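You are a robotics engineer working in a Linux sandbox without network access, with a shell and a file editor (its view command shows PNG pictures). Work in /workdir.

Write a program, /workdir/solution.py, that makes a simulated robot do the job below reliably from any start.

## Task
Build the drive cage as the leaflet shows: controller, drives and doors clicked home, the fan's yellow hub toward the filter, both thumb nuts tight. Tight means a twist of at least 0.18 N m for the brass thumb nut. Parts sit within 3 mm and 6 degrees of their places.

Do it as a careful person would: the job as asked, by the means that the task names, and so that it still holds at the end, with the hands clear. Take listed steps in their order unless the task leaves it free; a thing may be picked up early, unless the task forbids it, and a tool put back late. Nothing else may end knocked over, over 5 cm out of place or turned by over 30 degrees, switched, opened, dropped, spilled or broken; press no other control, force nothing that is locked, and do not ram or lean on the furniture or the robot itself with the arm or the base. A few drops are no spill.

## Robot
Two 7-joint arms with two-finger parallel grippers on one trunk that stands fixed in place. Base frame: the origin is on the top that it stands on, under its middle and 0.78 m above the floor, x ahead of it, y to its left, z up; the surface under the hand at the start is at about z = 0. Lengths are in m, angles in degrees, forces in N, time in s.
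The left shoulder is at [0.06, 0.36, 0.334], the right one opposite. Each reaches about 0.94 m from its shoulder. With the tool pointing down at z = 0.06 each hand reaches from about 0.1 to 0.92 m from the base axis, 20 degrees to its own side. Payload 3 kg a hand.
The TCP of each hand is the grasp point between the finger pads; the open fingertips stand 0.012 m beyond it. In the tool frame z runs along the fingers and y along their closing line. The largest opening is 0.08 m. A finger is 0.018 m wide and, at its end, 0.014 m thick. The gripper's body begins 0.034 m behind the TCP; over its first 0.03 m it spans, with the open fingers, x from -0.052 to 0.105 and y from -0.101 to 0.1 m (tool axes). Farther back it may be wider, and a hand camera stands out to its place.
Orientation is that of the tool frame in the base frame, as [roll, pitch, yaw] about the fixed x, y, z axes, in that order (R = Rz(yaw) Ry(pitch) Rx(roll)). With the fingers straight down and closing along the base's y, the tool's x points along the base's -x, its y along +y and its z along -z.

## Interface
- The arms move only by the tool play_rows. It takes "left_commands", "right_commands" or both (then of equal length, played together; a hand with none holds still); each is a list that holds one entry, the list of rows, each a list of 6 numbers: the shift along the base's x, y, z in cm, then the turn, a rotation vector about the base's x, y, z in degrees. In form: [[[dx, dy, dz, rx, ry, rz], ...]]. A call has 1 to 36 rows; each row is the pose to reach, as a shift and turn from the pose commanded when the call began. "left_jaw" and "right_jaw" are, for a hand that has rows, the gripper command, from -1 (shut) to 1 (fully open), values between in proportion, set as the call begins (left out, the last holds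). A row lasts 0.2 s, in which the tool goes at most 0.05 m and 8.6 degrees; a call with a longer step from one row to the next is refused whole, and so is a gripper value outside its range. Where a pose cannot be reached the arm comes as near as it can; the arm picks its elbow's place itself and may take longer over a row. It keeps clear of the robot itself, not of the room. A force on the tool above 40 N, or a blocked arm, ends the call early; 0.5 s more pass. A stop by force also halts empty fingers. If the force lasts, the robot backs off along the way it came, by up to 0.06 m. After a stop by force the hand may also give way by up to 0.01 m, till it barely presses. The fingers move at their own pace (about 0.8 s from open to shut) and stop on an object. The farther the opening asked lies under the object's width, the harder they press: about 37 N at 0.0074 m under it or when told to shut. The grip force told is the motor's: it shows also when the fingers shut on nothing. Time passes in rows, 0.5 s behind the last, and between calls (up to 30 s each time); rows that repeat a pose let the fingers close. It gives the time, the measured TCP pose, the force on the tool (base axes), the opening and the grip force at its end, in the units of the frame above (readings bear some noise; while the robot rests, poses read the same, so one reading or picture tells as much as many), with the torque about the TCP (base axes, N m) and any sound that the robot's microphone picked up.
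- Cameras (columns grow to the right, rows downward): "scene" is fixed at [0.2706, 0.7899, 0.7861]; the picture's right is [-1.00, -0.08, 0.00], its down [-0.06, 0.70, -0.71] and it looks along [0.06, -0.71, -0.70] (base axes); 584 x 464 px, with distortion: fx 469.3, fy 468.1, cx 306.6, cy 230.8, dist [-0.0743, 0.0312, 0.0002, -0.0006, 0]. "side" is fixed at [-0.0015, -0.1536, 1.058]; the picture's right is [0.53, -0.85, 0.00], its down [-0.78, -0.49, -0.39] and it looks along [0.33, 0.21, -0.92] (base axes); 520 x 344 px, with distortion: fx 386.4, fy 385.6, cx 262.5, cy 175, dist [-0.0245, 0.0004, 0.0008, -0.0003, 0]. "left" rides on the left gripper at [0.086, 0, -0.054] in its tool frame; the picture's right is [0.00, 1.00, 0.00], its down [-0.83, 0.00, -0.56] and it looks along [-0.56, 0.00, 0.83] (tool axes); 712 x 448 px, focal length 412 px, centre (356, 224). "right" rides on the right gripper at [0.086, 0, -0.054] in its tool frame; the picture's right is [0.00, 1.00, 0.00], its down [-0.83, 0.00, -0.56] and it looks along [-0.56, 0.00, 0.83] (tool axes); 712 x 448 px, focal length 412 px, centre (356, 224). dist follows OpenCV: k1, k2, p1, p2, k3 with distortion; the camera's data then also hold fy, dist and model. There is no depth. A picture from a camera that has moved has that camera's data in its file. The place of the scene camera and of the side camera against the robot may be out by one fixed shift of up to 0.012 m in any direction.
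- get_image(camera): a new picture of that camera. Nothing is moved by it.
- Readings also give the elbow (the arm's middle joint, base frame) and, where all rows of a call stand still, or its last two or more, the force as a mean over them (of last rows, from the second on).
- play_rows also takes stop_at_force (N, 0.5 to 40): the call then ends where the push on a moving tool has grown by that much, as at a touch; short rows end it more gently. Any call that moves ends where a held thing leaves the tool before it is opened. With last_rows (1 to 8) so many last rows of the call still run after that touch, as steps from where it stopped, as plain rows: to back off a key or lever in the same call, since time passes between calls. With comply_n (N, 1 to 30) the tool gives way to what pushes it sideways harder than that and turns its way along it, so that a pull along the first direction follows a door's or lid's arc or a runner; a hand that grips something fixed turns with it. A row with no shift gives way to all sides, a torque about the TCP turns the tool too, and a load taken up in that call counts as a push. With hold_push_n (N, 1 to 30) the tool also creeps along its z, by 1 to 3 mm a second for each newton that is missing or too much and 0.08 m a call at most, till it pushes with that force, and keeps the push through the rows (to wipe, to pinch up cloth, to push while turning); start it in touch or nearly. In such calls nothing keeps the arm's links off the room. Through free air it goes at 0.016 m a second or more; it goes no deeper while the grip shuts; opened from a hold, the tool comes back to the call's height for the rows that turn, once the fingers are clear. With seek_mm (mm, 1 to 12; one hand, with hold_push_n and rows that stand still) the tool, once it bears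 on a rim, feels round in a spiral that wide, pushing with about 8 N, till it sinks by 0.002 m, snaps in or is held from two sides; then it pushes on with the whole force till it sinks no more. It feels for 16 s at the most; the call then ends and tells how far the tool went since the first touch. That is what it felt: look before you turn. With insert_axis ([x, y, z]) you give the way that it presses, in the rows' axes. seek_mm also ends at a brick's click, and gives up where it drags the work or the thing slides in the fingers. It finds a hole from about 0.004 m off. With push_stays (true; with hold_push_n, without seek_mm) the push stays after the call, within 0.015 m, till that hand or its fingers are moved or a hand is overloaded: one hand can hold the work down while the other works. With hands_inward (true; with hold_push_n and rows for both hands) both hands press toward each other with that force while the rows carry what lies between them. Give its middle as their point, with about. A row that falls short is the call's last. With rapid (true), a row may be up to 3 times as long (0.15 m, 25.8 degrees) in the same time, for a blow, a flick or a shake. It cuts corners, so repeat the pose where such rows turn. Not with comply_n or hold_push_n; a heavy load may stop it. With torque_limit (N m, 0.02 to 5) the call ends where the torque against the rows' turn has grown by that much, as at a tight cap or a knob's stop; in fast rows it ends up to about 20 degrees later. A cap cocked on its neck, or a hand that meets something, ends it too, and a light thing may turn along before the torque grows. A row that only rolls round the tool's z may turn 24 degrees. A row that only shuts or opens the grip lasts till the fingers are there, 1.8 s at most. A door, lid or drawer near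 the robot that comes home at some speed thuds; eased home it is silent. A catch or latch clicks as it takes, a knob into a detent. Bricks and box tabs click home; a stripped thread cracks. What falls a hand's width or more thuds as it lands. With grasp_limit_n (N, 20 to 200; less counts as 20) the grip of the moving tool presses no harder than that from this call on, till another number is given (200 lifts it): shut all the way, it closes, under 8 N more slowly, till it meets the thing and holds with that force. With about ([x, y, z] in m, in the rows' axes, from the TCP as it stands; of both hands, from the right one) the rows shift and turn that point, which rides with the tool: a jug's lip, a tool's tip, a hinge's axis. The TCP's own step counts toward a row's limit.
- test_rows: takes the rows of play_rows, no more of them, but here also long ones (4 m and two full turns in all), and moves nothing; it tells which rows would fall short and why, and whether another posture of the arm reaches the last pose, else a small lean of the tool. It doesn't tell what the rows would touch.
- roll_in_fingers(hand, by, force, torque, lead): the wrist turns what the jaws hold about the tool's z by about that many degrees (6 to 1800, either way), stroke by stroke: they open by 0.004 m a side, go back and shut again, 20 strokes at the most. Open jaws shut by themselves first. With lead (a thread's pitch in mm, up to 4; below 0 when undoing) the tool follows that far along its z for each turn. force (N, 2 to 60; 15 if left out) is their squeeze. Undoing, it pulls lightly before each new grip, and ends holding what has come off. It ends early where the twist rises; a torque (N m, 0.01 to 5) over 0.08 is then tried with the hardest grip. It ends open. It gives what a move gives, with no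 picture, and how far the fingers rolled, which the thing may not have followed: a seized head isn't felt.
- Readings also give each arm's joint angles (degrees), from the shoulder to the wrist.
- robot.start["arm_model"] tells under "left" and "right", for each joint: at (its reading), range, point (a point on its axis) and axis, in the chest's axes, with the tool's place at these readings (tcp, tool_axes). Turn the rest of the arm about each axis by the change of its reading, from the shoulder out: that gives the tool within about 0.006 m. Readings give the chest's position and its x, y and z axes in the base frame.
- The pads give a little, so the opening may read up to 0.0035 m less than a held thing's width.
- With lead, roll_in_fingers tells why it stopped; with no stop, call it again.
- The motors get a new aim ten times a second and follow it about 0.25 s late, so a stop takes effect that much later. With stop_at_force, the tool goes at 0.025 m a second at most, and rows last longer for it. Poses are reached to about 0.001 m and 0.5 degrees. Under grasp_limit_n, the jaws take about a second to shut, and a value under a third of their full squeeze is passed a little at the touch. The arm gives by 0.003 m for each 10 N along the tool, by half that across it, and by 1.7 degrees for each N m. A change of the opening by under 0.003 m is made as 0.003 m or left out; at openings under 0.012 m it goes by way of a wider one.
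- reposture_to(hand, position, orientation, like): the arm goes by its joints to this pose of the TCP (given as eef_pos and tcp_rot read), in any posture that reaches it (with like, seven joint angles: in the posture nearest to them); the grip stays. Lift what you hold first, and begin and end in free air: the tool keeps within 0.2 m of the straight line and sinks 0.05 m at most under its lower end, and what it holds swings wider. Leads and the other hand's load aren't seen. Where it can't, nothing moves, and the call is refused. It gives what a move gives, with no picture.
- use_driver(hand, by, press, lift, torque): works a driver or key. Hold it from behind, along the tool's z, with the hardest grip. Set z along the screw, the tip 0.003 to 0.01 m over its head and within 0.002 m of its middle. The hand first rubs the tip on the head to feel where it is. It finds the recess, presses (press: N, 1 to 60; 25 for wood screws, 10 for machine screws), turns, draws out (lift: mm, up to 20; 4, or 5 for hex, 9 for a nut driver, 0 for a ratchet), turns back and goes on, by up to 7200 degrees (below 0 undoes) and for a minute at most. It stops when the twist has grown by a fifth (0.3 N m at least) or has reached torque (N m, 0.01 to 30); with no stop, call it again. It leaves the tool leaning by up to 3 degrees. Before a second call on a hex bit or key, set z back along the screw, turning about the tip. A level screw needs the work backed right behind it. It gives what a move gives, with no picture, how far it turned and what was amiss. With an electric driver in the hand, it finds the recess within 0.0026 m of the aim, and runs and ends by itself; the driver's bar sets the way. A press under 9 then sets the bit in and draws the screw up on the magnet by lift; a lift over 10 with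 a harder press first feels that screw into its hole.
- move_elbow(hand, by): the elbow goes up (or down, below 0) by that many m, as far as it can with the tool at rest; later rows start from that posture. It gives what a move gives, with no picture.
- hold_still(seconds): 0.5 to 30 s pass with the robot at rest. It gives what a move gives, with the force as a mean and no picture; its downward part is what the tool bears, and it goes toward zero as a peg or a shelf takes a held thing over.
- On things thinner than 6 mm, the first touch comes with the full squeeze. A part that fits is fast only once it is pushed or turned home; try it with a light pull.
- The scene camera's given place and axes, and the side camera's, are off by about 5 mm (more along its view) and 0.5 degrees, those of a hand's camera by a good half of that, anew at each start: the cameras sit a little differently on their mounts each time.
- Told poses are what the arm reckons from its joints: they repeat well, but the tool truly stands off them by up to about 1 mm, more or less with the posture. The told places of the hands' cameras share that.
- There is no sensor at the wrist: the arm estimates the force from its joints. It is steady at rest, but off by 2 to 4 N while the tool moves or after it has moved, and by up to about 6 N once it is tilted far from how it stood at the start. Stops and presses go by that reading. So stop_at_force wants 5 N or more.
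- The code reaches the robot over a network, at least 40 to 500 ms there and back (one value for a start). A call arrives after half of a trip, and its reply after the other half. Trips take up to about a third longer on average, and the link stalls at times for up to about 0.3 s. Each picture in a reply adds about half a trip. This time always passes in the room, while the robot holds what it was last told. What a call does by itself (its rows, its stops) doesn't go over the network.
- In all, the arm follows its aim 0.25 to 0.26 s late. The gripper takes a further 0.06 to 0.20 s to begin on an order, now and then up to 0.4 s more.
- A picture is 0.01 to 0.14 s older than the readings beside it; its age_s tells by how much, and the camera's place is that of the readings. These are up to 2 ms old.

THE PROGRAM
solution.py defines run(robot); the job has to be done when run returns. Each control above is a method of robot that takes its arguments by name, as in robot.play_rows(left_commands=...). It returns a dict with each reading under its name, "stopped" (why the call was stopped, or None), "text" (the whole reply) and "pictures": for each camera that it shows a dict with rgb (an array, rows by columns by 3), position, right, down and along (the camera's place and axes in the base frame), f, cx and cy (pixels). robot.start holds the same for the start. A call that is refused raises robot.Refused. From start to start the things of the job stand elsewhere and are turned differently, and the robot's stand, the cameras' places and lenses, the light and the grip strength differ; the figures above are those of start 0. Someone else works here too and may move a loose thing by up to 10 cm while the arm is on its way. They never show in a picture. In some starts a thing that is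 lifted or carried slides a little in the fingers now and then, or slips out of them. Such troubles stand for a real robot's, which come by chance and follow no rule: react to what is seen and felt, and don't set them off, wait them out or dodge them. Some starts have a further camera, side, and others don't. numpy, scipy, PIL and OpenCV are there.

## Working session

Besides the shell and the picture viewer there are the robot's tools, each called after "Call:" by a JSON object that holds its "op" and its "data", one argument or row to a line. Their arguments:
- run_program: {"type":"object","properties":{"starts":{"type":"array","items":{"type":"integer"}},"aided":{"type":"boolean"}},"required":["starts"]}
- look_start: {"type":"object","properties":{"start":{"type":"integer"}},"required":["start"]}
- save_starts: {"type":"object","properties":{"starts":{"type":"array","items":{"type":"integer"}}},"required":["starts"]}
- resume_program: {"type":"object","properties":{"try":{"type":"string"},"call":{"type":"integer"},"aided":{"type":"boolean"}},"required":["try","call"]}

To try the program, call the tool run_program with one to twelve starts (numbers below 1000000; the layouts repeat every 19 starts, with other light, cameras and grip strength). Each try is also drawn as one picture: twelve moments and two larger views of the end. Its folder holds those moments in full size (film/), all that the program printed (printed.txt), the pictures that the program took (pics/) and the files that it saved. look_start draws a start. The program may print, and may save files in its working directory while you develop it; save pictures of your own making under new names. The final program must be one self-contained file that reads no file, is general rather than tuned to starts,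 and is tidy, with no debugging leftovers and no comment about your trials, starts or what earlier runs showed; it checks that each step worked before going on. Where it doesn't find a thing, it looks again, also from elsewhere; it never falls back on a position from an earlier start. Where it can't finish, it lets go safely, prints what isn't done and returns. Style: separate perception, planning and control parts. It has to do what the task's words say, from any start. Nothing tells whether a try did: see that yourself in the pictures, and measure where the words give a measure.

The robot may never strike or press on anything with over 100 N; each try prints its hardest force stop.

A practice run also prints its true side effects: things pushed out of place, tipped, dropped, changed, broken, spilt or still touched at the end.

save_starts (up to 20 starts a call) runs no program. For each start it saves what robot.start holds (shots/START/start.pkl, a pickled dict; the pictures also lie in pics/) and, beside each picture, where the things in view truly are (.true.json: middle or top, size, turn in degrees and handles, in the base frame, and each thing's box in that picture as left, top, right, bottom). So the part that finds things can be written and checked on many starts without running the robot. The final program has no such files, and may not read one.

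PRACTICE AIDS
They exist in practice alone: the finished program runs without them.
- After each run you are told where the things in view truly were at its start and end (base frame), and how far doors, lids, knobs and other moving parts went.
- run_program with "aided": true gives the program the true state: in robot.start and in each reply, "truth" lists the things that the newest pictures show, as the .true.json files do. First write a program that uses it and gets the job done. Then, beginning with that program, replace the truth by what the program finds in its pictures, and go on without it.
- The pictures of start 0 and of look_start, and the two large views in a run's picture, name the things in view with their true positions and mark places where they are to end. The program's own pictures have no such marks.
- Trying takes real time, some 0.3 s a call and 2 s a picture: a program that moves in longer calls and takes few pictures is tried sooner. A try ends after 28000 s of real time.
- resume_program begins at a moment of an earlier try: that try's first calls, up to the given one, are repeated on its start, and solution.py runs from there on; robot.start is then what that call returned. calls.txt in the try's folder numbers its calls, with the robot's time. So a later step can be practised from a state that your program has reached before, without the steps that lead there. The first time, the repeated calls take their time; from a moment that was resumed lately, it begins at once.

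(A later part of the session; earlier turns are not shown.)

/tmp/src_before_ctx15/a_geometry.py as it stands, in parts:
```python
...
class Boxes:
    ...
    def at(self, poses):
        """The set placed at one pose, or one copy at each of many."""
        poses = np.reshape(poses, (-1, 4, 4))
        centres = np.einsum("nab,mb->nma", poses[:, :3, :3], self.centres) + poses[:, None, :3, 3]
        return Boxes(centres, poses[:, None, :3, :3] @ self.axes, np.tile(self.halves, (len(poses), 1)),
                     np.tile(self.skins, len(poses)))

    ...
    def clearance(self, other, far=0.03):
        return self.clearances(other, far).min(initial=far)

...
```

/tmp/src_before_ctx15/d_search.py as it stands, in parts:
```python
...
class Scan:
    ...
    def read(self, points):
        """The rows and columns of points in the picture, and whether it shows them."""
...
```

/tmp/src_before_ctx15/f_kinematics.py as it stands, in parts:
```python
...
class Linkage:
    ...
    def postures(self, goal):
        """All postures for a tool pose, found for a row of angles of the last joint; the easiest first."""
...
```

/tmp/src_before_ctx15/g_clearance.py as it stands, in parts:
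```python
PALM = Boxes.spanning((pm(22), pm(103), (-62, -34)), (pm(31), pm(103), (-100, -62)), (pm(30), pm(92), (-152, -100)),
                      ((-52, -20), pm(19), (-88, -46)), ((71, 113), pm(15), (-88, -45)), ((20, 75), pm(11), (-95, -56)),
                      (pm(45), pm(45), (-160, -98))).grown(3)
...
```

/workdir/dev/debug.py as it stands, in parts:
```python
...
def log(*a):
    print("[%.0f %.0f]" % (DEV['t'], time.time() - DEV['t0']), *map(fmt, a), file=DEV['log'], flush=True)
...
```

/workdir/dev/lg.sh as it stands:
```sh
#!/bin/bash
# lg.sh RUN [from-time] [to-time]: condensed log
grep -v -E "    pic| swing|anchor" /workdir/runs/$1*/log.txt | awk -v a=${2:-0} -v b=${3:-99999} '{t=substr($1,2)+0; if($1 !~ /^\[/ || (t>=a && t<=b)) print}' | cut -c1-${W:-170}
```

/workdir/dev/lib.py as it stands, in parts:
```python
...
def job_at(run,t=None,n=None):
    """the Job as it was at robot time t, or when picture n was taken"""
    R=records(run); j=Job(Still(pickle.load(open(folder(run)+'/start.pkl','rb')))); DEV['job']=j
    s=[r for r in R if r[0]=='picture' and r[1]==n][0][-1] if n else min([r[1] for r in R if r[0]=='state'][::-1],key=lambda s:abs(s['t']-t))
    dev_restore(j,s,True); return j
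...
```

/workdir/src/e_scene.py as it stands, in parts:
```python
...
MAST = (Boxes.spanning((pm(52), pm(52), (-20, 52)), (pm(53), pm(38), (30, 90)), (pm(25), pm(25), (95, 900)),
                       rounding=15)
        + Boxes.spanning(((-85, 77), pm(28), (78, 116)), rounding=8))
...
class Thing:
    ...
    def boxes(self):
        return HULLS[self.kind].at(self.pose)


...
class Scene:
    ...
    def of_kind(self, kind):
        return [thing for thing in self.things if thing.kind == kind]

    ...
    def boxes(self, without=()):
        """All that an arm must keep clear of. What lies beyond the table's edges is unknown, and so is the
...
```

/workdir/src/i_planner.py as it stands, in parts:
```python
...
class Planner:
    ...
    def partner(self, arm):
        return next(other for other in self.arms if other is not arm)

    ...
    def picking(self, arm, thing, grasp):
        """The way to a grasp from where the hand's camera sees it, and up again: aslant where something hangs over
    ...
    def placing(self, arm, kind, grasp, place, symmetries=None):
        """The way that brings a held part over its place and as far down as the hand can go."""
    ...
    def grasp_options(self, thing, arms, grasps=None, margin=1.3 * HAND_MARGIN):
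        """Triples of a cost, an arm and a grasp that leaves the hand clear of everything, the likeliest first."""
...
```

```bash
cd /workdir; f(){ W=170 dev/lg.sh 051_start$1 $2 $3 | grep -v "track \|facing \|=== fill\|truth\|check " ; }; echo 104; f 104 303 1420 | grep -v " grip \|held \|observer" | head -90; tail -12 runs/051_start104/log.txt | cut -c1-170
```

```text
104
[303 373] SABOTAGE drive 1 <215.0 440.0 46.3|0.0 32.0 0.0>
[312 377] TROUBLE DROPPED
[325 383] found drive 0.63 <245.5 442.1 3.1|-32.3 89.5 -29.0>
[377 420]   tumbled <486.0 420.1 64.1|178.5 -32.0 30.6> -5.69 0.15 76 <486.5 421.0 66.1|169.8 -32.6 35.0> 6.87
[377 420]   tumbled <488.5 382.6 50.2|-164.1 -26.8 27.8> -7.07 0.09 43 <490.0 379.4 50.8|-164.7 -30.7 30.2> -0.16
[377 420]   tumbled <470.7 403.9 48.9|-163.1 -27.7 34.7> -6.80 0.16 74 <471.3 403.2 48.6|-158.8 -25.2 34.0> 5.54
[377 420]   tumbled <475.4 413.3 70.3|174.2 -29.9 29.6> -5.95 0.14 82 <477.1 414.6 71.6|178.8 -33.4 27.6> 14.93
[377 421]   tumbled <471.1 407.3 70.8|-166.1 -32.8 45.9> -6.32 0.15 74 <472.7 409.3 69.8|-165.3 -31.3 42.2> 21.51
[377 421]   tumbled <473.9 417.8 49.4|-160.0 -29.2 32.0> -7.29 0.14 72 <474.6 418.2 48.3|-157.2 -27.4 33.3> 2.74
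[377 421]   tumbled <364.0 410.1 70.3|-4.1 0.9 -101.7> -6.60 0.79 835 <360.9 409.0 71.8|0.1 -0.1 -98.6> 28.67
[377 421]   tumbled <479.1 368.5 61.9|-175.7 -28.2 48.7> -6.90 0.06 25 <478.6 366.4 61.7|179.7 -29.4 52.6> 11.47
[377 422]   tumbled <474.4 437.3 45.7|-158.5 -29.5 31.0> -7.53 0.13 67 <478.9 433.5 47.7|-161.2 -30.6 27.4> -2.22
[377 422]   tumbled <463.7 434.7 66.6|173.7 -29.4 29.8> -7.15 0.11 76 <463.1 434.2 68.5|178.8 -30.2 24.3> 21.48
[377 422] fallen filter <360.6 408.9 71.9|0.1 -0.2 -98.3> None None
[377 422] TROUBLE no hand can take it as it lies
[383 431] drag drive right <338.1 254.6 120.3|180.0 0.0 180.0> <345.9 210.3 120.3|180.0 0.0 180.0>
[404 437]    ! play_rows stopped in row 12 (right hand): FORCE (line)  [ 2.9  2.1 -0.7] [ 0.3 -1.  -0.6]
[409 440]  wiped <347.1 212.6 93.4|179.4 0.1 -179.9> [-0.5 -0.9  0.7]
[420 446] found drive 0.63 <338.2 254.0 58.0|-0.0 -0.2 -97.8>
[420 454] drag drive left <341.5 280.3 122.8|-180.0 -21.0 -105.0> <383.8 295.7 122.8|-180.0 -21.0 -105.0>
[436 458]    ! play_rows stopped in row 10 (left hand): FORCE (line)  [ 2.7 -0.3  2.9] [0.7 0.7 0.3]
[441 460]  wiped <384.0 296.3 120.5|-180.0 -21.1 -104.9> [1.2 1.3 7.1]
[450 466] found drive 0.34 <353.9 289.2 61.4|-1.1 1.1 -97.6>
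[467 482]   tumbled <350.7 285.9 64.8|-164.8 20.5 69.4> 2.77 0.21 196 <349.4 285.7 61.0|-166.4 18.3 69.1> 0.09
[467 483]   tumbled <351.1 290.5 66.0|-9.2 1.7 -100.7> 4.09 0.91 763 <349.3 286.8 63.6|-9.3 -4.8 -97.6> 15.38
[467 483]   tumbled <349.5 281.9 52.4|-179.7 21.3 70.7> 3.02 0.34 241 <350.1 283.0 56.6|-180.0 21.2 63.2> -4.70
[467 483]   tumbled <352.9 288.5 80.9|-174.0 19.8 78.7> 1.73 0.26 246 <351.8 286.9 81.6|-177.6 20.0 70.3> 2.65
[467 483]   tumbled <347.5 280.5 58.5|-8.7 -11.1 -106.8> 4.28 0.91 763 <349.3 286.8 63.6|-9.3 -4.8 -97.6> 15.37
[467 483]   tumbled <351.4 286.0 76.6|-2.7 -7.2 -98.7> 2.75 0.43 452 <351.6 286.7 71.0|-4.2 -7.2 -96.5> 13.67
[467 483]   tumbled <352.4 287.9 60.4|-8.9 15.9 -137.1> 1.47 0.20 125 <350.5 289.9 62.6|-12.6 16.0 -143.5> -22.58
[467 484]   tumbled <349.3 291.4 57.9|-7.5 -8.6 -77.3> 2.93 0.52 412 <349.1 289.9 63.4|-10.1 -2.8 -92.4> 11.17
[467 484]   tumbled <346.5 291.7 64.3|167.6 16.2 62.5> 1.24 0.25 170 <345.6 290.9 59.9|173.2 13.7 65.6> -5.38
[467 484]   tumbled <359.7 286.4 52.3|-5.4 17.5 -135.3> 1.39 0.22 174 <357.9 284.4 53.2|-3.2 10.1 -132.3> -6.43
[467 484] fallen drive <353.9 289.2 61.4|-1.1 1.1 -97.6> (0.9120907459240715, 763) <349.3 286.8 63.6|-9.3 -4.8 -97.6>
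[467 491] drag drive right <346.7 314.0 120.3|180.0 0.0 180.0> <354.6 358.3 120.3|180.0 0.0 180.0>
[503 505] found drive 0.61 <345.8 313.2 58.3|-0.0 -0.1 -97.4>
[550 547]   tumbled <360.6 415.7 67.9|-18.6 9.0 -148.2> -11.09 0.12 96 <360.4 416.6 62.6|-17.7 8.3 -146.4> 30.00
[550 547]   tumbled <348.9 398.8 69.4|-3.2 5.3 -150.9> -6.97 0.19 170 <347.8 396.1 69.6|-4.1 4.3 -153.8> 30.00
[550 547]   tumbled <364.2 409.1 69.4|-3.8 0.6 -100.2> -6.77 0.78 836 <358.8 408.2 71.7|0.0 -0.2 -97.7> 26.63
[550 547]   tumbled <367.4 403.0 64.0|-1.7 8.2 -146.5> -6.06 0.15 149 <364.8 403.8 63.4|-4.9 4.8 -141.2> 30.00
[550 547]   tumbled <331.7 433.5 68.9|0.6 -5.3 35.5> -5.59 0.10 77 <331.2 431.2 68.6|-0.3 -3.9 38.2> 16.86
[550 548]   tumbled <351.6 400.0 63.3|-3.5 -8.4 33.2> -7.83 0.19 158 <351.4 399.5 63.6|-9.0 -8.3 30.9> 30.00
[550 548]   tumbled <358.9 409.1 67.5|-22.6 -6.6 29.0> -14.46 0.17 120 <360.8 408.6 61.9|-24.7 -5.0 30.6> 30.00
[550 548]   tumbled <361.2 434.1 62.9|-3.7 -10.0 25.2> -8.61 0.15 144 <362.9 434.9 66.6|-7.9 -12.1 22.1> 30.00
[550 548]   tumbled <355.7 380.9 63.6|3.1 4.6 -149.4> -18.25 0.20 172 <354.9 388.4 56.5|-4.6 8.6 -150.4> 30.00
[550 548]   tumbled <360.9 430.2 68.0|3.6 10.8 -148.5> -7.18 0.12 84 <360.6 427.1 68.0|1.4 9.4 -145.6> 30.00
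[550 548] fallen filter <358.6 408.2 72.0|0.1 -0.2 -97.6> None None
[550 548] TROUBLE no hand can take it as it lies
[555 563] drag drive right <338.3 254.2 120.3|180.0 0.0 180.0> <346.1 209.9 120.3|180.0 0.0 180.0>
[580 570]    ! play_rows stopped in row 11 (right hand): FORCE (line)  [ 3.1  0.9 -0.7] [ 0.6 -0.1  0.7]
[583 572]    ! play_rows stopped in row 13 (right hand): the force on the tool passed its limit at 40 N (the readings are from after the stop); the commanded pose is now 
[583 572]  wiped <338.9 244.1 120.3|179.2 -0.1 179.9> [-0.1 -0.5 -0.9]
[594 578] found drive 0.65 <338.0 253.6 58.1|-0.1 -0.2 -97.2>
[594 590] drag drive right <373.0 286.7 123.2|180.0 0.0 180.0> <415.3 271.3 123.2|180.0 0.0 180.0>
[618 597]    ! play_rows stopped in row 12 (right hand): FORCE (line)  [ 2.3  2.7 -0.6] [-0.1 -0.5  0.6]
[623 599]  wiped <416.9 273.4 118.7|179.2 0.0 179.8> [-1.   1.2  8.1]
[634 604] found drive 0.18 <355.6 280.1 61.5|-3.3 -2.2 -101.1>
[634 615] drag drive right <345.9 313.5 120.3|180.0 0.0 180.0> <353.7 357.8 120.3|180.0 0.0 180.0>
[658 622]    ! play_rows stopped in row 12 (right hand): FORCE (line)  [ 1.9  2.3 -0.2] [-0.4 -0.2  0.5]
[663 624]  wiped <354.7 361.1 100.4|178.8 0.4 -179.9> [-1.7 -0.4  8. ]
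[678 631] found drive 0.21 <346.2 306.5 59.4|1.2 1.4 -98.6>
[731 673]   tumbled <366.1 415.6 68.0|-17.3 12.4 -149.8> -5.83 0.13 143 <371.4 414.2 64.9|-12.2 14.9 -148.8> 30.00
[731 673]   tumbled <364.2 409.8 71.3|-3.0 2.2 -98.8> -6.79 0.78 805 <358.1 408.2 71.6|-0.0 0.0 -97.2> 25.89
[731 673]   tumbled <359.4 396.7 69.8|-1.3 6.7 -149.5> -6.08 0.16 151 <359.9 398.1 68.2|-5.7 6.1 -154.0> 30.00
[731 673]   tumbled <347.0 417.4 67.1|-21.6 6.0 -146.3> -19.93 0.14 107 <343.1 418.3 59.7|-21.6 2.5 -137.4> 10.53
[731 673]   tumbled <343.8 397.5 68.2|-3.4 0.7 -148.9> -7.27 0.22 196 <346.3 393.1 70.1|-1.8 -0.3 -142.6> 24.96
[731 673]   tumbled <384.3 388.4 61.4|0.6 10.8 -148.0> -6.61 0.14 133 <384.4 385.3 63.2|1.3 10.6 -147.7> 30.00
[731 674]   tumbled <357.7 429.1 63.0|-0.7 11.1 -147.1> -21.29 0.17 124 <360.7 428.2 53.8|1.0 11.9 -143.9> 30.00
[731 674]   tumbled <374.4 408.6 69.1|8.4 11.6 -147.3> -6.51 0.12 115 <373.4 407.9 70.0|9.8 10.7 -142.3> 30.00
[731 674]   tumbled <372.7 377.7 62.2|1.5 8.3 -145.3> -7.48 0.14 146 <371.5 381.3 64.5|-2.2 12.1 -148.1> 30.00
[731 674]   tumbled <351.2 380.7 70.9|-2.6 4.9 -150.4> -6.97 0.22 214 <349.5 386.4 67.0|-8.2 7.9 -150.6> 30.00
[731 674] fallen filter <357.8 408.2 72.0|-0.0 -0.1 -97.1> None None
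[731 674] TROUBLE no hand can take it as it lies
[738 689] drag drive right <338.4 254.0 120.2|180.0 0.0 180.0> <346.3 209.7 120.2|180.0 0.0 180.0>
[761 695]    ! play_rows stopped in row 11 (right hand): FORCE (line)  [ 2.9  2.2 -1. ] [ 0.6 -0.8  0. ]
[766 698]  wiped <346.7 211.1 105.6|179.8 0.3 179.8> [ 0.3 -0.2 -0.2]
[777 704] found drive 0.40 <337.2 251.7 58.8|1.2 -2.3 -89.8>
[777 718] drag drive right <348.6 281.9 127.6|180.0 0.0 180.0> <390.8 266.5 127.6|180.0 0.0 180.0>
[816 732] found drive 0.49 <342.6 275.5 62.8|-6.7 0.3 -88.9>
[816 744] drag drive right <333.8 310.1 120.3|180.0 0.0 180.0> <341.6 354.4 120.3|180.0 0.0 180.0>
[843 751]    ! play_rows stopped in row 12 (right hand): FORCE (line)  [ 2.5  2.8 -0.7] [ 1.5 -0.2  0.7]
[848 753]  wiped <340.9 358.0 100.3|178.6 0.2 -179.6> [-1.9 -2.7  8.8]
[862 760] found drive 0.42 <338.8 302.5 50.7|0.3 0.8 -88.8>
[908 792]   tumbled <350.1 396.3 63.7|-3.5 7.4 -147.0> -9.60 0.17 167 <350.9 393.0 61.2|-4.5 9.2 -147.6> 30.00
[908 793]   tumbled <347.5 380.1 63.4|0.6 4.7 -150.2> -6.31 0.15 136 <347.3 380.3 61.6|0.2 4.1 -148.9> 30.00
[908 793]   tumbled <336.2 399.2 65.7|-11.1 7.1 -147.2> -6.42 0.15 137 <337.0 394.6 68.6|-11.8 4.0 -150.7> 30.00
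[908 793]   tumbled <321.7 408.8 67.3|-22.6 2.6 -155.5> -9.46 0.16 135 <322.0 407.7 69.1|-28.0 3.5 -153.8> 22.00
[908 793]   tumbled <346.6 381.8 62.2|2.7 13.1 -179.5> -7.03 0.24 185 <351.2 380.2 59.8|2.6 17.9 177.8> 30.00
[908 793]   tumbled <322.9 392.7 67.3|-8.3 1.2 -151.5> -7.28 0.28 252 <326.5 388.9 69.1|-7.5 1.1 -148.8> 19.79
[908 793]   tumbled <334.7 373.7 63.5|1.9 0.9 -147.6> -8.23 0.25 228 <336.8 372.8 63.0|5.8 3.7 -143.8> 29.68
                 ~~~~~~~~~~~~~~~~~~~~~~^^^^^^^^^^^^^^^^^^^^^^^^^^^^^^^^^^^^^
  File "solution.py", line 3178, in next_pick
    return plain_next(self, [t for t in things if tilt_of(t.pose) > 45] or things, place, last)
  File "solution.py", line 2110, in next_pick
    plan = min((self.fetching(thing, place, self.arms, last) for thing in things), key=lambda option: option[0])[1]
           ~~~^^^^^^^^^^^^^^^^^^^^^^^^^^^^^^^^^^^^^^^^^^^^^^^^^^^^^^^^^^^^^^^^^^^^^^^^^^^^^^^^^^^^^^^^^^^^^^^^^^
ValueError: min() iterable argument is empty

[1598 1215]  swing left 0.68
[1601 1216]  swing right 0.58
[1604 1217]  swing left 0.68
[1605 1217]  swing right 0.58
```

```bash
cd /workdir; f(){ W=230 dev/lg.sh 051_start$1 $2 $3 | grep -v "track \|facing \|=== fill\|truth\|check " ; }; echo 70; f 70 600 710 | head -30; cat src/f_kinematics.py | sed -n '/def leeway/,/def postures/p'
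```

```text
70
[600 515] RESULT ok drive 110.40
[605 550] pick fan left <193.8 -248.5 42.9|0.2 -0.2 -121.2> hold <0.0 12.0 30.0|-180.0 -24.0 -90.0> 0.03
[644 560]    ! play_rows  {'left hand out of reach, approached as far as the arm can': "row 1 (row 1: the arm would meet the robot's body; short by 0.003 m and 0.0 degrees)"} [0.3 1.  0.6] [ 0.4  0.4 -0.3]
[644 560] TROUBLE the left arm fell short
[649 581] pick fan left <193.3 -248.8 43.0|0.0 0.0 -120.9> hold <0.0 0.0 30.0|-180.0 -44.0 -90.0> 0.03
[674 589]    ! play_rows  {'left hand out of reach, approached as far as the arm can': "row 3 (row 3: the arm would meet the robot's body; short by 0.005 m and 0.0 degrees)"} [1.5 0.4 2.1] [ 0.4 -0.6  0.6]
[674 589] TROUBLE the left arm fell short
[677 603] pick fan left <193.7 -249.0 43.0|-0.0 0.0 -120.9> hold <0.0 12.0 30.0|-180.0 -34.0 -90.0> 0.03
[700 610]  grip 14.70 15.00 [ 2.2 -0.3  2.1]
[707 614] SABOTAGE fan 1 <552.5 126.7 35.7|0.0 32.0 -120.0>
    def leeway(self, q):
        """Degrees from the nearest joint limit."""
        return np.minimum(q - self.range[:, 0], self.range[:, 1] - q).min(-1)
```

```bash
cd /workdir; export OMP_NUM_THREADS=1; grep -h "pick fan" runs/0{36,37,38,39,43,44,48,49}_*/log.txt | awk '{print $5, $6, $7, $(NF-5), $(NF-2), $(NF-1)}' | sed 's/|.* </ /' | sort | awk '{print}' | cut -c1-60 | uniq -c | sort -k2,2 | head -70 | grep left; cat > /tmp/d70.py <<'EOF'
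exec(open('/workdir/dev/lib.py').read())
j=job_at('051_start70',t=601); P=j.planner; t=j.scene.of_kind('fan')[0]; place=j.places[5]
for c,a,g in P.grasp_options(t,j.arms)[:40]:
    pl=P.placing(a,'fan',g,place); pk=P.picking(a,t,g)
    extra=''
    if pk:
        o=P.partner(a); extra=(pk.postures[len(pk.postures)//3].round(), [round(a.body.boxes(pk.postures,slice(i,i+1)).clearance(o.body.base+MAST,far=.1)*1e3) for i in range(1,7)], round(PALM.at(pk.poses[1]).clearance(o.body.base+MAST,far=.1)*1e3))
    log(c,a.hand,g.family,'placing',pl and pl.cost,'picking',pk and pk.cost,extra)
EOF
python3 /tmp/d70.py | cut -c1-220; sed -n '/def strain/,/^$/p' src/f_kinematics.py
```

```text
      1 left <144.1 -192.8 <-2.0 0.0 180.0>
      1 left <144.2 -192.9 <0.0 0.0 180.0>
      1 left <176.5 -206.0 <0.0 24.0 90.0>
      1 left <176.9 -206.3 <0.0 12.0 90.0>
      1 left <177.2 -205.5 <0.0 12.0 90.0>
      1 left <178.7 -206.6 <0.0 0.0 90.0>
      1 left <180.3 -205.9 <0.0 12.0 90.0>
      1 left <191.9 -185.3 <0.0 0.0 90.0>
      1 left <192.2 -186.2 <0.0 24.0 90.0>
      1 left <192.3 -185.7 <0.0 0.0 -90.0>
      1 left <192.6 -247.2 <0.0 -24.0 -90.0>
      1 left <193.0 -248.2 <0.0 -44.0 -90.0>
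      1 left <193.1 -248.9 <0.0 -44.0 -90.0>
      1 left <193.3 -248.6 <0.0 -24.0 -90.0>
      1 left <231.4 -290.8 <0.0 0.0 90.0>
      1 left <231.4 -291.3 <0.0 24.0 90.0>
      1 left <231.4 -291.5 <0.0 0.0 90.0>
      1 left <232.1 -292.9 <0.0 24.0 90.0>
      1 left <254.1 -346.5 <0.0 -12.0 -90.0>
      1 left <254.3 -346.6 <0.0 -12.0 -90.0>
      1 left <254.3 -346.6 <0.0 0.0 90.0>
      1 left <255.3 -346.1 <0.0 0.0 -90.0>
      1 left <265.3 -228.9 <0.0 -12.0 -90.0>
      1 left <269.2 -345.1 <0.0 0.0 -90.0>
      1 left <277.2 -178.8 <0.0 -12.0 -90.0>
      1 left <277.5 -179.3 <0.0 -12.0 -90.0>
      1 left <278.1 -177.8 <0.0 -12.0 -90.0>
      1 left <304.6 -248.8 <0.0 0.0 -90.0>
      1 left <314.8 -328.4 <0.0 0.0 90.0>
[0 0] 0.14 right ('x', (-7.5, 7.5), -12, 0, 0) placing 0.49 picking None 
[0 0] 0.14 right ('x', (-7.5, 7.5), -12, 180, 0) placing 0.57 picking None 
[0 0] 0.20 right ('x', (-7.5, 7.5), 0, 0, 1) placing 0.61 picking None 
[0 0] 0.20 right ('x', (-7.5, 7.5), 0, 180, 1) placing 0.63 picking None 
[0 0] 0.26 right ('x', (-7.5, 7.5), -12, 0, 1) placing 0.57 picking None 
[0 0] 0.26 right ('x', (-7.5, 7.5), -12, 180, 1) placing 0.64 picking None 
[0 1] 0.32 right ('x', (-7.5, 7.5), -24, 0, 0) placing 0.39 picking None 
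[0 1] 0.32 right ('x', (-7.5, 7.5), -24, 180, 0) placing 0.52 picking None 
[0 1] 0.44 right ('x', (-7.5, 7.5), -24, 0, 1) placing 0.31 picking None 
[0 1] 0.44 right ('x', (-7.5, 7.5), -24, 180, 1) placing 0.44 picking None 
[0 1] 0.54 right ('x', (-7.5, 7.5), -24, 0, -1) placing 0.50 picking None 
[0 1] 0.54 right ('x', (-7.5, 7.5), -24, 180, -1) placing 0.62 picking None 
[0 1] 0.57 right ('x', (-7.5, 7.5), -34, 0, 0) placing 0.44 picking None 
[0 1] 0.57 right ('x', (-7.5, 7.5), -34, 180, 0) placing 0.59 picking None 
[0 1] 0.69 right ('x', (-7.5, 7.5), -34, 0, 1) placing 0.38 picking None 
[0 1] 0.69 right ('x', (-7.5, 7.5), -34, 180, 1) placing 0.54 picking None 
[0 1] 0.69 right ('x', (-7.5, 7.5), -34, 0, -1) placing 0.50 picking None 
[0 1] 0.69 right ('x', (-7.5, 7.5), -34, 180, -1) placing 0.65 picking None 
[0 2] 0.89 left ('x', (-7.5, 7.5), -12, 0, 0) placing 0.24 picking None 
[0 3] 0.89 left ('x', (-7.5, 7.5), -12, 180, 0) placing 0.50 picking None 
[0 3] 0.89 right ('x', (-7.5, 7.5), -44, 0, 0) placing 0.43 picking None 
[0 3] 0.89 right ('x', (-7.5, 7.5), -44, 180, 0) placing 0.58 picking None 
[0 3] 0.95 left ('x', (-7.5, 7.5), 0, 0, 1) placing 0.24 picking None 
[0 3] 0.95 left ('x', (-7.5, 7.5), 0, 180, 1) placing 0.46 picking None 
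[0 4] 1.01 left ('x', (-7.5, 7.5), -12, 0, 1) placing 0.29 picking None 
[0 5] 1.01 left ('x', (-7.5, 7.5), -12, 180, 1) placing 0.54 picking None 
[0 5] 1.01 right ('x', (-7.5, 7.5), -44, 0, 1) placing 0.45 picking 2.85 (array([-70., -29.,  96., 169.,  64.,  72.,  -9.]), [100, 36, 70, 100, 100, 100], 100)
[0 5] 1.01 right ('x', (-7.5, 7.5), -44, 180, 1) placing 0.60 picking 3.05 (array([ -71.,  -29.,   96.,  169.,   64.,   72., -189.]), [100, 37, 70, 100, 100, 100], 100)
[0 5] 1.01 right ('x', (-7.5, 7.5), -44, 0, -1) placing 0.41 picking None 
[0 6] 1.01 right ('x', (-7.5, 7.5), -44, 180, -1) placing 0.56 picking None 
[0 7] 1.07 left ('x', (-7.5, 7.5), -24, 0, 0) placing 0.31 picking None 
[0 8] 1.07 left ('x', (-7.5, 7.5), -24, 180, 0) placing 0.65 picking None 
[0 8] 1.09 right ('y', (-35, 35), 0, 0, 0) placing 1.99 picking None 
[0 8] 1.19 left ('x', (-7.5, 7.5), -24, 0, 1) placing 0.28 picking 1.08 (array([54., 45., 22., 89.,  1., 67., 41.]), [100, 74, 100, 36, 100, 95], 18)
[0 8] 1.19 left ('x', (-7.5, 7.5), -24, 180, 1) placing 0.61 picking 1.23 (array([  54.,   45.,   22.,   89.,    1.,   67., -139.]), [100, 74, 100, 36, 100, 95], 18)
[0 8] 1.22 right ('y', (-35, 35), -22, 0, 0) placing 1.78 picking None 
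[0 8] 1.22 right ('y', (-35, 35), -22, 180, 0) placing 0.29 picking None 
[0 9] 1.28 left ('x', (-7.5, 7.5), -24, 0, -1) placing 0.35 picking None 
[0 10] 1.28 left ('x', (-7.5, 7.5), -24, 180, -1) placing 0.60 picking None 
[0 11] 1.31 left ('x', (-7.5, 7.5), -34, 0, 0) placing 0.62 picking None 
    def strain(self, q):
        """How awkward postures are: a swung-out elbow, a twisted wrist, joints near their limits."""
        axes = self.state(q)[2]
        near = np.maximum(0, 1 - np.minimum(q - self.range[:, 0], self.range[:, 1] - q) / [30, 30, 30, 12, 30, 25, 30])
        return 1.5 * np.abs(axes[:, 3, 2]) + np.abs(q[:, 2]) / 200 + np.abs(q[:, 4]) / 300 + 2 * np.sum(near ** 2, 1)
```

```bash
cd /workdir; pkill -f sim.py; pkill -f t_flat; ls dev src; wc -l src/*.py; cat src/h_grasps.py
```

```text
dev:
ba.py
base.py
build.py
cal0.pkl
debug.py
ed.py
exp.py
fingers.pkl
lg.sh
lib.py
loc_cases.txt
mklay.py
mkstates.py
mont.py
mount0.pkl
par.sh
resume.txt
rs.sh
sim.py
sim_more.py
solution_final_050.py
st_lower.py
states
t_check.py
t_checks.py
t_final.py
t_fing.py
t_fing2.py
t_flat.py
t_flip.py
t_held.py
t_loc.py
t_mount.py
t_odd.py
t_plan.py
t_polish.py
t_survey.py
t_track.py
t_tracks.py
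tools.py
truth.py
unused.py
why.py
x_drop.py
x_flat.py
x_release.py
x_survey.py
x_two.py

src:
a_geometry.py
b_shapes.py
c_edges.py
d_search.py
d_tumbled.py
e_scene.py
e_view.py
f_kinematics.py
g_clearance.py
h_grasps.py
i_planner.py
j_motion.py
k_job.py
   290 src/a_geometry.py
   112 src/b_shapes.py
   239 src/c_edges.py
   224 src/d_search.py
   132 src/d_tumbled.py
   223 src/e_scene.py
   164 src/e_view.py
   110 src/f_kinematics.py
    64 src/g_clearance.py
   181 src/h_grasps.py
   522 src/i_planner.py
   268 src/j_motion.py
   561 src/k_job.py
  3090 total


# --- Grasps.

class Grasp:
    """How the tool holds a part: its pose in the part's frame, the width between the pads, and the opening
    that the fingers come with. Of the grasps in one family only the best that fits is tried."""

    def __init__(self, hold, width, opening, cost=0.0, family=None, skew=None):
        self.hold, self.width, self.opening, self.cost, self.family = hold, width, opening, cost, family
        self.rough, self.skew = skew is not None, skew or 0.0  # the closing fingers swivel the part by `skew`

    def fits(self, gap):
        """Whether the fingers read as if they held the part this way."""
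        if self.rough:
            return 0.0015 < gap < self.opening - 0.003
        return max(0.0015, self.width - 0.0038) < gap < self.width + 0.002

    def released(self):
        """The opening at which the fingers have let go."""
        return self.opening if self.rough else float(np.clip(self.width + RELEASE, LEAST_OPENING, 0.08))


RELEASE, LEAST_OPENING = 0.007, 0.0125
HAND_MARGIN, SKIM = 0.0008, 0.0014  # a hand keeps so far from things, and a rough grasp from the table
PAD = np.array(grid(np.linspace(-8, 8, 7), [0], np.linspace(-6, 10.5, 12))) * MM


def pinches(kind, across, faces, patch, points, leans, spares=(12, 8), cost=0.0, least=0.14):
    """Grasps that close along the part's "x" or "y" on two faces. `patch` is their extent in the other two
    axes, where the TCP lies at one of `points`; all in mm. The tool leans about the closing line, and at `least`
    such a share of a pad touches."""
    axis, width, grasps = "xy".index(across), np.ptp(faces) * MM, []
    upright = turn("z", 90 - 90 * axis) @ DOWN
    for (u, v), lean, flip in grid(points, leans, (0, 180)):
        hold = shift(*np.insert([u, v], axis, np.mean(faces)) * MM) @ turn(across, lean) @ upright @ turn("z", flip)
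        pad = np.delete(carry(hold, PAD), axis, 1) / MM
        touching = np.all((pad >= np.min(patch, 1)) & (pad <= np.max(patch, 1)), 1).mean()
        if touching >= least:
            grasps += [Grasp(hold, width, min(0.08, width + spare * MM),
                             cost + (1 - touching) + abs(u - points[0][0]) / 100 + 0.15 * rank,
                             (across, faces, lean, flip, round(u / 20))) for rank, spare in enumerate(spares)]
    return clear_of(kind, grasps)


def clear_of(kind, grasps):
    """Those grasps whose open hand doesn't touch the part itself."""
    return [g for g, room in zip(grasps, hand_room(grasps, np.eye(4), HULLS[kind])) if room > HAND_MARGIN]


def hand_room(grasps, pose, room):
    """For each grasp of a part at `pose`, the gap between the open hand and the room."""
    gaps, openings = np.zeros(len(grasps)), np.round([g.opening for g in grasps], 4)
    for opening in np.unique(openings):
        same = np.flatnonzero(openings == opening)
        tools = pose @ np.array([grasps[i].hold for i in same])
        gaps[same] = hand_boxes(opening).at(tools).clearances(room, far=0.004).reshape(len(same), -1).min(1)
    return gaps


def edge_pinches(kind, thickness, length, height, half_width=35):
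    """Grasps on the side edges of a plate: from its top end, and from over a face for where it lies flat."""
    middle, edges, patch = np.mean(thickness), pm(half_width), (thickness, length)
    return (pinches(kind, "y", edges, patch, [(middle, height)], both_ways(22, 45), (10,), 0.8)
            + pinches(kind, "y", edges, patch, grid(middle + np.array(both_ways(*np.arange(0.7, 15, 0.7))), [height]),
                      both_ways(40, 47, 56, 66, 75)[1:], (10,), 0.6, least=0.02))


@functools.cache
def grasps_of(kind):
    """Plates are taken by their faces, or else by their edges; doors by the ends of their grip."""
    upright = both_ways(12, 24, 34, 44)
    if kind == "controller":
        return (pinches(kind, "x", (-4, 4), (pm(19.5), (3, 52.5)), grid((0, 7, -7), (46, 49, 52)), upright, (10, 8))
                + edge_pinches(kind, (-8, 1), pm(55), 46) + edge_pinches(kind, (-2.4, 4), (3, 52.5), 46, 19.5))
    if kind == "drive":
        return (pinches(kind, "x", pm(3.5), (pm(35), pm(50)), grid((0, 12, -12, 24, -24), (43, 47)), upright)
                + edge_pinches(kind, pm(3.5), pm(50), 43))
    if kind == "fan":
        return (pinches(kind, "x", pm(7.5), (pm(35), pm(35)), grid((0, 12, -12), (30,)), upright)
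                + edge_pinches(kind, pm(7.5), pm(35), 29))
    if kind == "filter":
        return (pinches(kind, "x", pm(2.5), ((-28, -4), (40, 64)), grid((-16,), (58, 61)), upright)
                + edge_pinches(kind, pm(2.5), (-64, 46), 38))
    if kind == "door":
        return pinches(kind, "y", (-34.3, -2.3), (pm(4), (-0.9, 14.4)), grid([0, *range(-12, 13)], range(7, 19)),
                       both_ways(15, 70, 80, 100, 115), (10, 6))
    if kind == "bar":
        return pinches(kind, "y", pm(9), (pm(110), pm(4)), grid((0, 38, -38, 44, -44), (4, 9.5)), (0,), (10, 7))
    return [Grasp(turn("z", yaw) @ g.hold, g.width, g.opening, g.cost, yaw) for yaw in range(0, 360, 30)
            for g in pinches(kind, "y", pm(12.8), (pm(9), (-2.5, 6.5)), [(0, 7.5), (0, 10)], (0,))[::2]]


@functools.cache
def skin_of(kind):
    """Points all over a part's surface."""
    shape, random, points = SHAPES[kind], np.random.default_rng(0), [SHAPES[kind].points]
    for eye in grid(*[pm(1)] * 3):
        aims = random.uniform(shape.corners.min(0), shape.corners.max(0), (1500, 3))
        depth = shape.cast(np.array(eye, float), unit(aims - eye))[0]
        points.append((eye + unit(aims - eye) * depth[:, None])[np.isfinite(depth)])
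    return np.vstack(points)


def between_pads(points):
    """Those points of the tool's frame that the pads would close on."""
    return points[np.all((points[:, ::2] >= PAD.min(0)[::2]) & (points[:, ::2] <= PAD.max(0)[::2]), 1)]


def pinched(kind, pose):
    """The middle of what lies between the pads, for a part's pose in the tool frame."""
    between = between_pads(carry(pose, skin_of(kind)))
    return (between.min(0) + between.max(0)) / 2 if len(between) else np.zeros(3)


def closing_frames(thing):
    """Yields upright frames at a part's middle whose y is a line along which fingers may close on it, each with a
    name. Where the part lies aslant, they also come tilted so that y is one of its own axes."""
    extents = np.ptp(thing.shape.corners, axis=0) * np.linalg.norm(thing.pose[:2, :3], axis=0)
    x, y = thing.pose[:2, np.argmax(extents * [1.1, 1, 1])]
    for yaw in range(0, 360, 90):
        level = shift(*carry(thing.pose, thing.shape.centre)) @ turn("z", yaw + np.degrees(np.arctan2(y, x)))
        yield (yaw, "level"), level
        along = level[:3, 1] @ thing.pose[:3, :3]
        own = thing.pose[:3, np.abs(along).argmax()] * np.sign(along[np.abs(along).argmax()])
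        if np.abs(along).max() < 0.995:
            ahead = unit(np.cross(own, UP))
            yield (yaw, "tilted"), frame(level[:3, 3], np.c_[ahead, own, np.cross(ahead, own)])


def rim_grasps(nut, family=None):
    """Grasps across a nut's level diameters that lean about them, to get it out of a corner or to turn it over."""
    middle, (x, y, z), grasps = shift(*carry(nut.pose, (0, 0, 2 * MM))), nut.pose[:3, 2], []
    yaws = np.arange(0, 360, 15) if abs(z) > 0.98 else np.degrees(np.arctan2(y, x)) + np.array([0, 180])
    for (index, yaw), lean in grid(enumerate(yaws), (*both_ways(8, 14, 18, 20, 22, 26), 32, 38, 44, 50)):
        own = (index // 2 if len(yaws) > 2 else index, round(lean / 13))
        tool = inverse(nut.pose) @ middle @ turn("z", yaw) @ turn("y", lean) @ DOWN
        grasps += [Grasp(tool @ shift(np.sign(lean) * aside * MM, 0, -depth * MM), 0.0256, 0.04,
                         1 + np.hypot(aside, depth) / 20, own, skew=0.0)
                   for aside, depth in grid((0, 3, 6), (3, 6, 8.5, 10, 11.5, 13)) if family in (None, own)]
    return grasps


def rough_grasps(thing, family=None):
    """Grasps from above on whatever edges a part offers as it lies: good enough to move it to a better spot."""
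    if thing.kind == "nut":
        return rim_grasps(thing, family)
    skin, grasps = carry(thing.pose, skin_of(thing.kind)), []
    leans, alongs = both_ways(10, 20, 34, 46), both_ways(0.12, 0.3, 0.5, 0.7)
    for (name, base), lean, along in grid(closing_frames(thing), leans, alongs):
        if family and family[1:3] != (name, lean):
            continue
        local = carry(inverse(base), skin) - [along * thing.shape.radius, 0, 0]
        top = local[np.abs(local[:, 0]) < 8 * MM, 2].max(initial=0.0)
        on_top = base @ shift(along * thing.shape.radius, 0, top) @ turn("y", lean) @ DOWN
        lowest = SKIM - finger_boxes(0.0).at(on_top).bottom()
        for height in np.unique(np.maximum(np.array([-8, -2, 3, 6]) * MM, lowest + np.array([0, 0, 0, 1.5]) * MM)):
            tool = shift(*base[:3, 2] * height) @ on_top
            cost = 2 + abs(along) / 2 + (tool[2, 3] - skin[:, 2].min()) * 10
            grasps += closings(thing, tool, carry(inverse(tool), skin), cost, ("rough", name, lean))
    return clear_of(thing.kind, grasps)


def closings(thing, tool, skin, cost, family):
    """The ways for the fingers to close on what a tool pose has between its pads: square on, or so that they
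    swivel it. `skin` is in the tool's frame."""
    between, grasps = between_pads(skin), []
    if len(between) < 15 or not 3 * MM < np.ptp(between[:, 1]) < 0.072:
        return grasps
    low, high = between[:, 1].min(), between[:, 1].max()
    first, second = (between[np.abs(between[:, 1] - face) < 0.6 * MM][:, ::2] for face in (low, high))
    askew = np.linalg.norm(first[:, None] - second, axis=2).min() / (high - low)
    cost += askew + np.abs(np.r_[first, second][:, 0].mean()) * 50
    for skew, spare in grid(both_ways(5, 12, 20, 30), (14, 9)):
        slant = abs(np.tan(np.radians(skew)))
        opening = (high - low) * np.hypot(1, slant) + (spare + 18 * slant) * MM
        if askew < 0.45 and slant * (high - low) < 0.011 and opening < 0.084:
            hold = inverse(thing.pose) @ swivelled(tool @ shift(y=(low + high) / 2), skew)
            grasps.append(Grasp(hold, high - low, min(0.08, round(opening, 3)), cost + slant + 2 / spare,
                                (*family, skew), skew))
    return grasps
```

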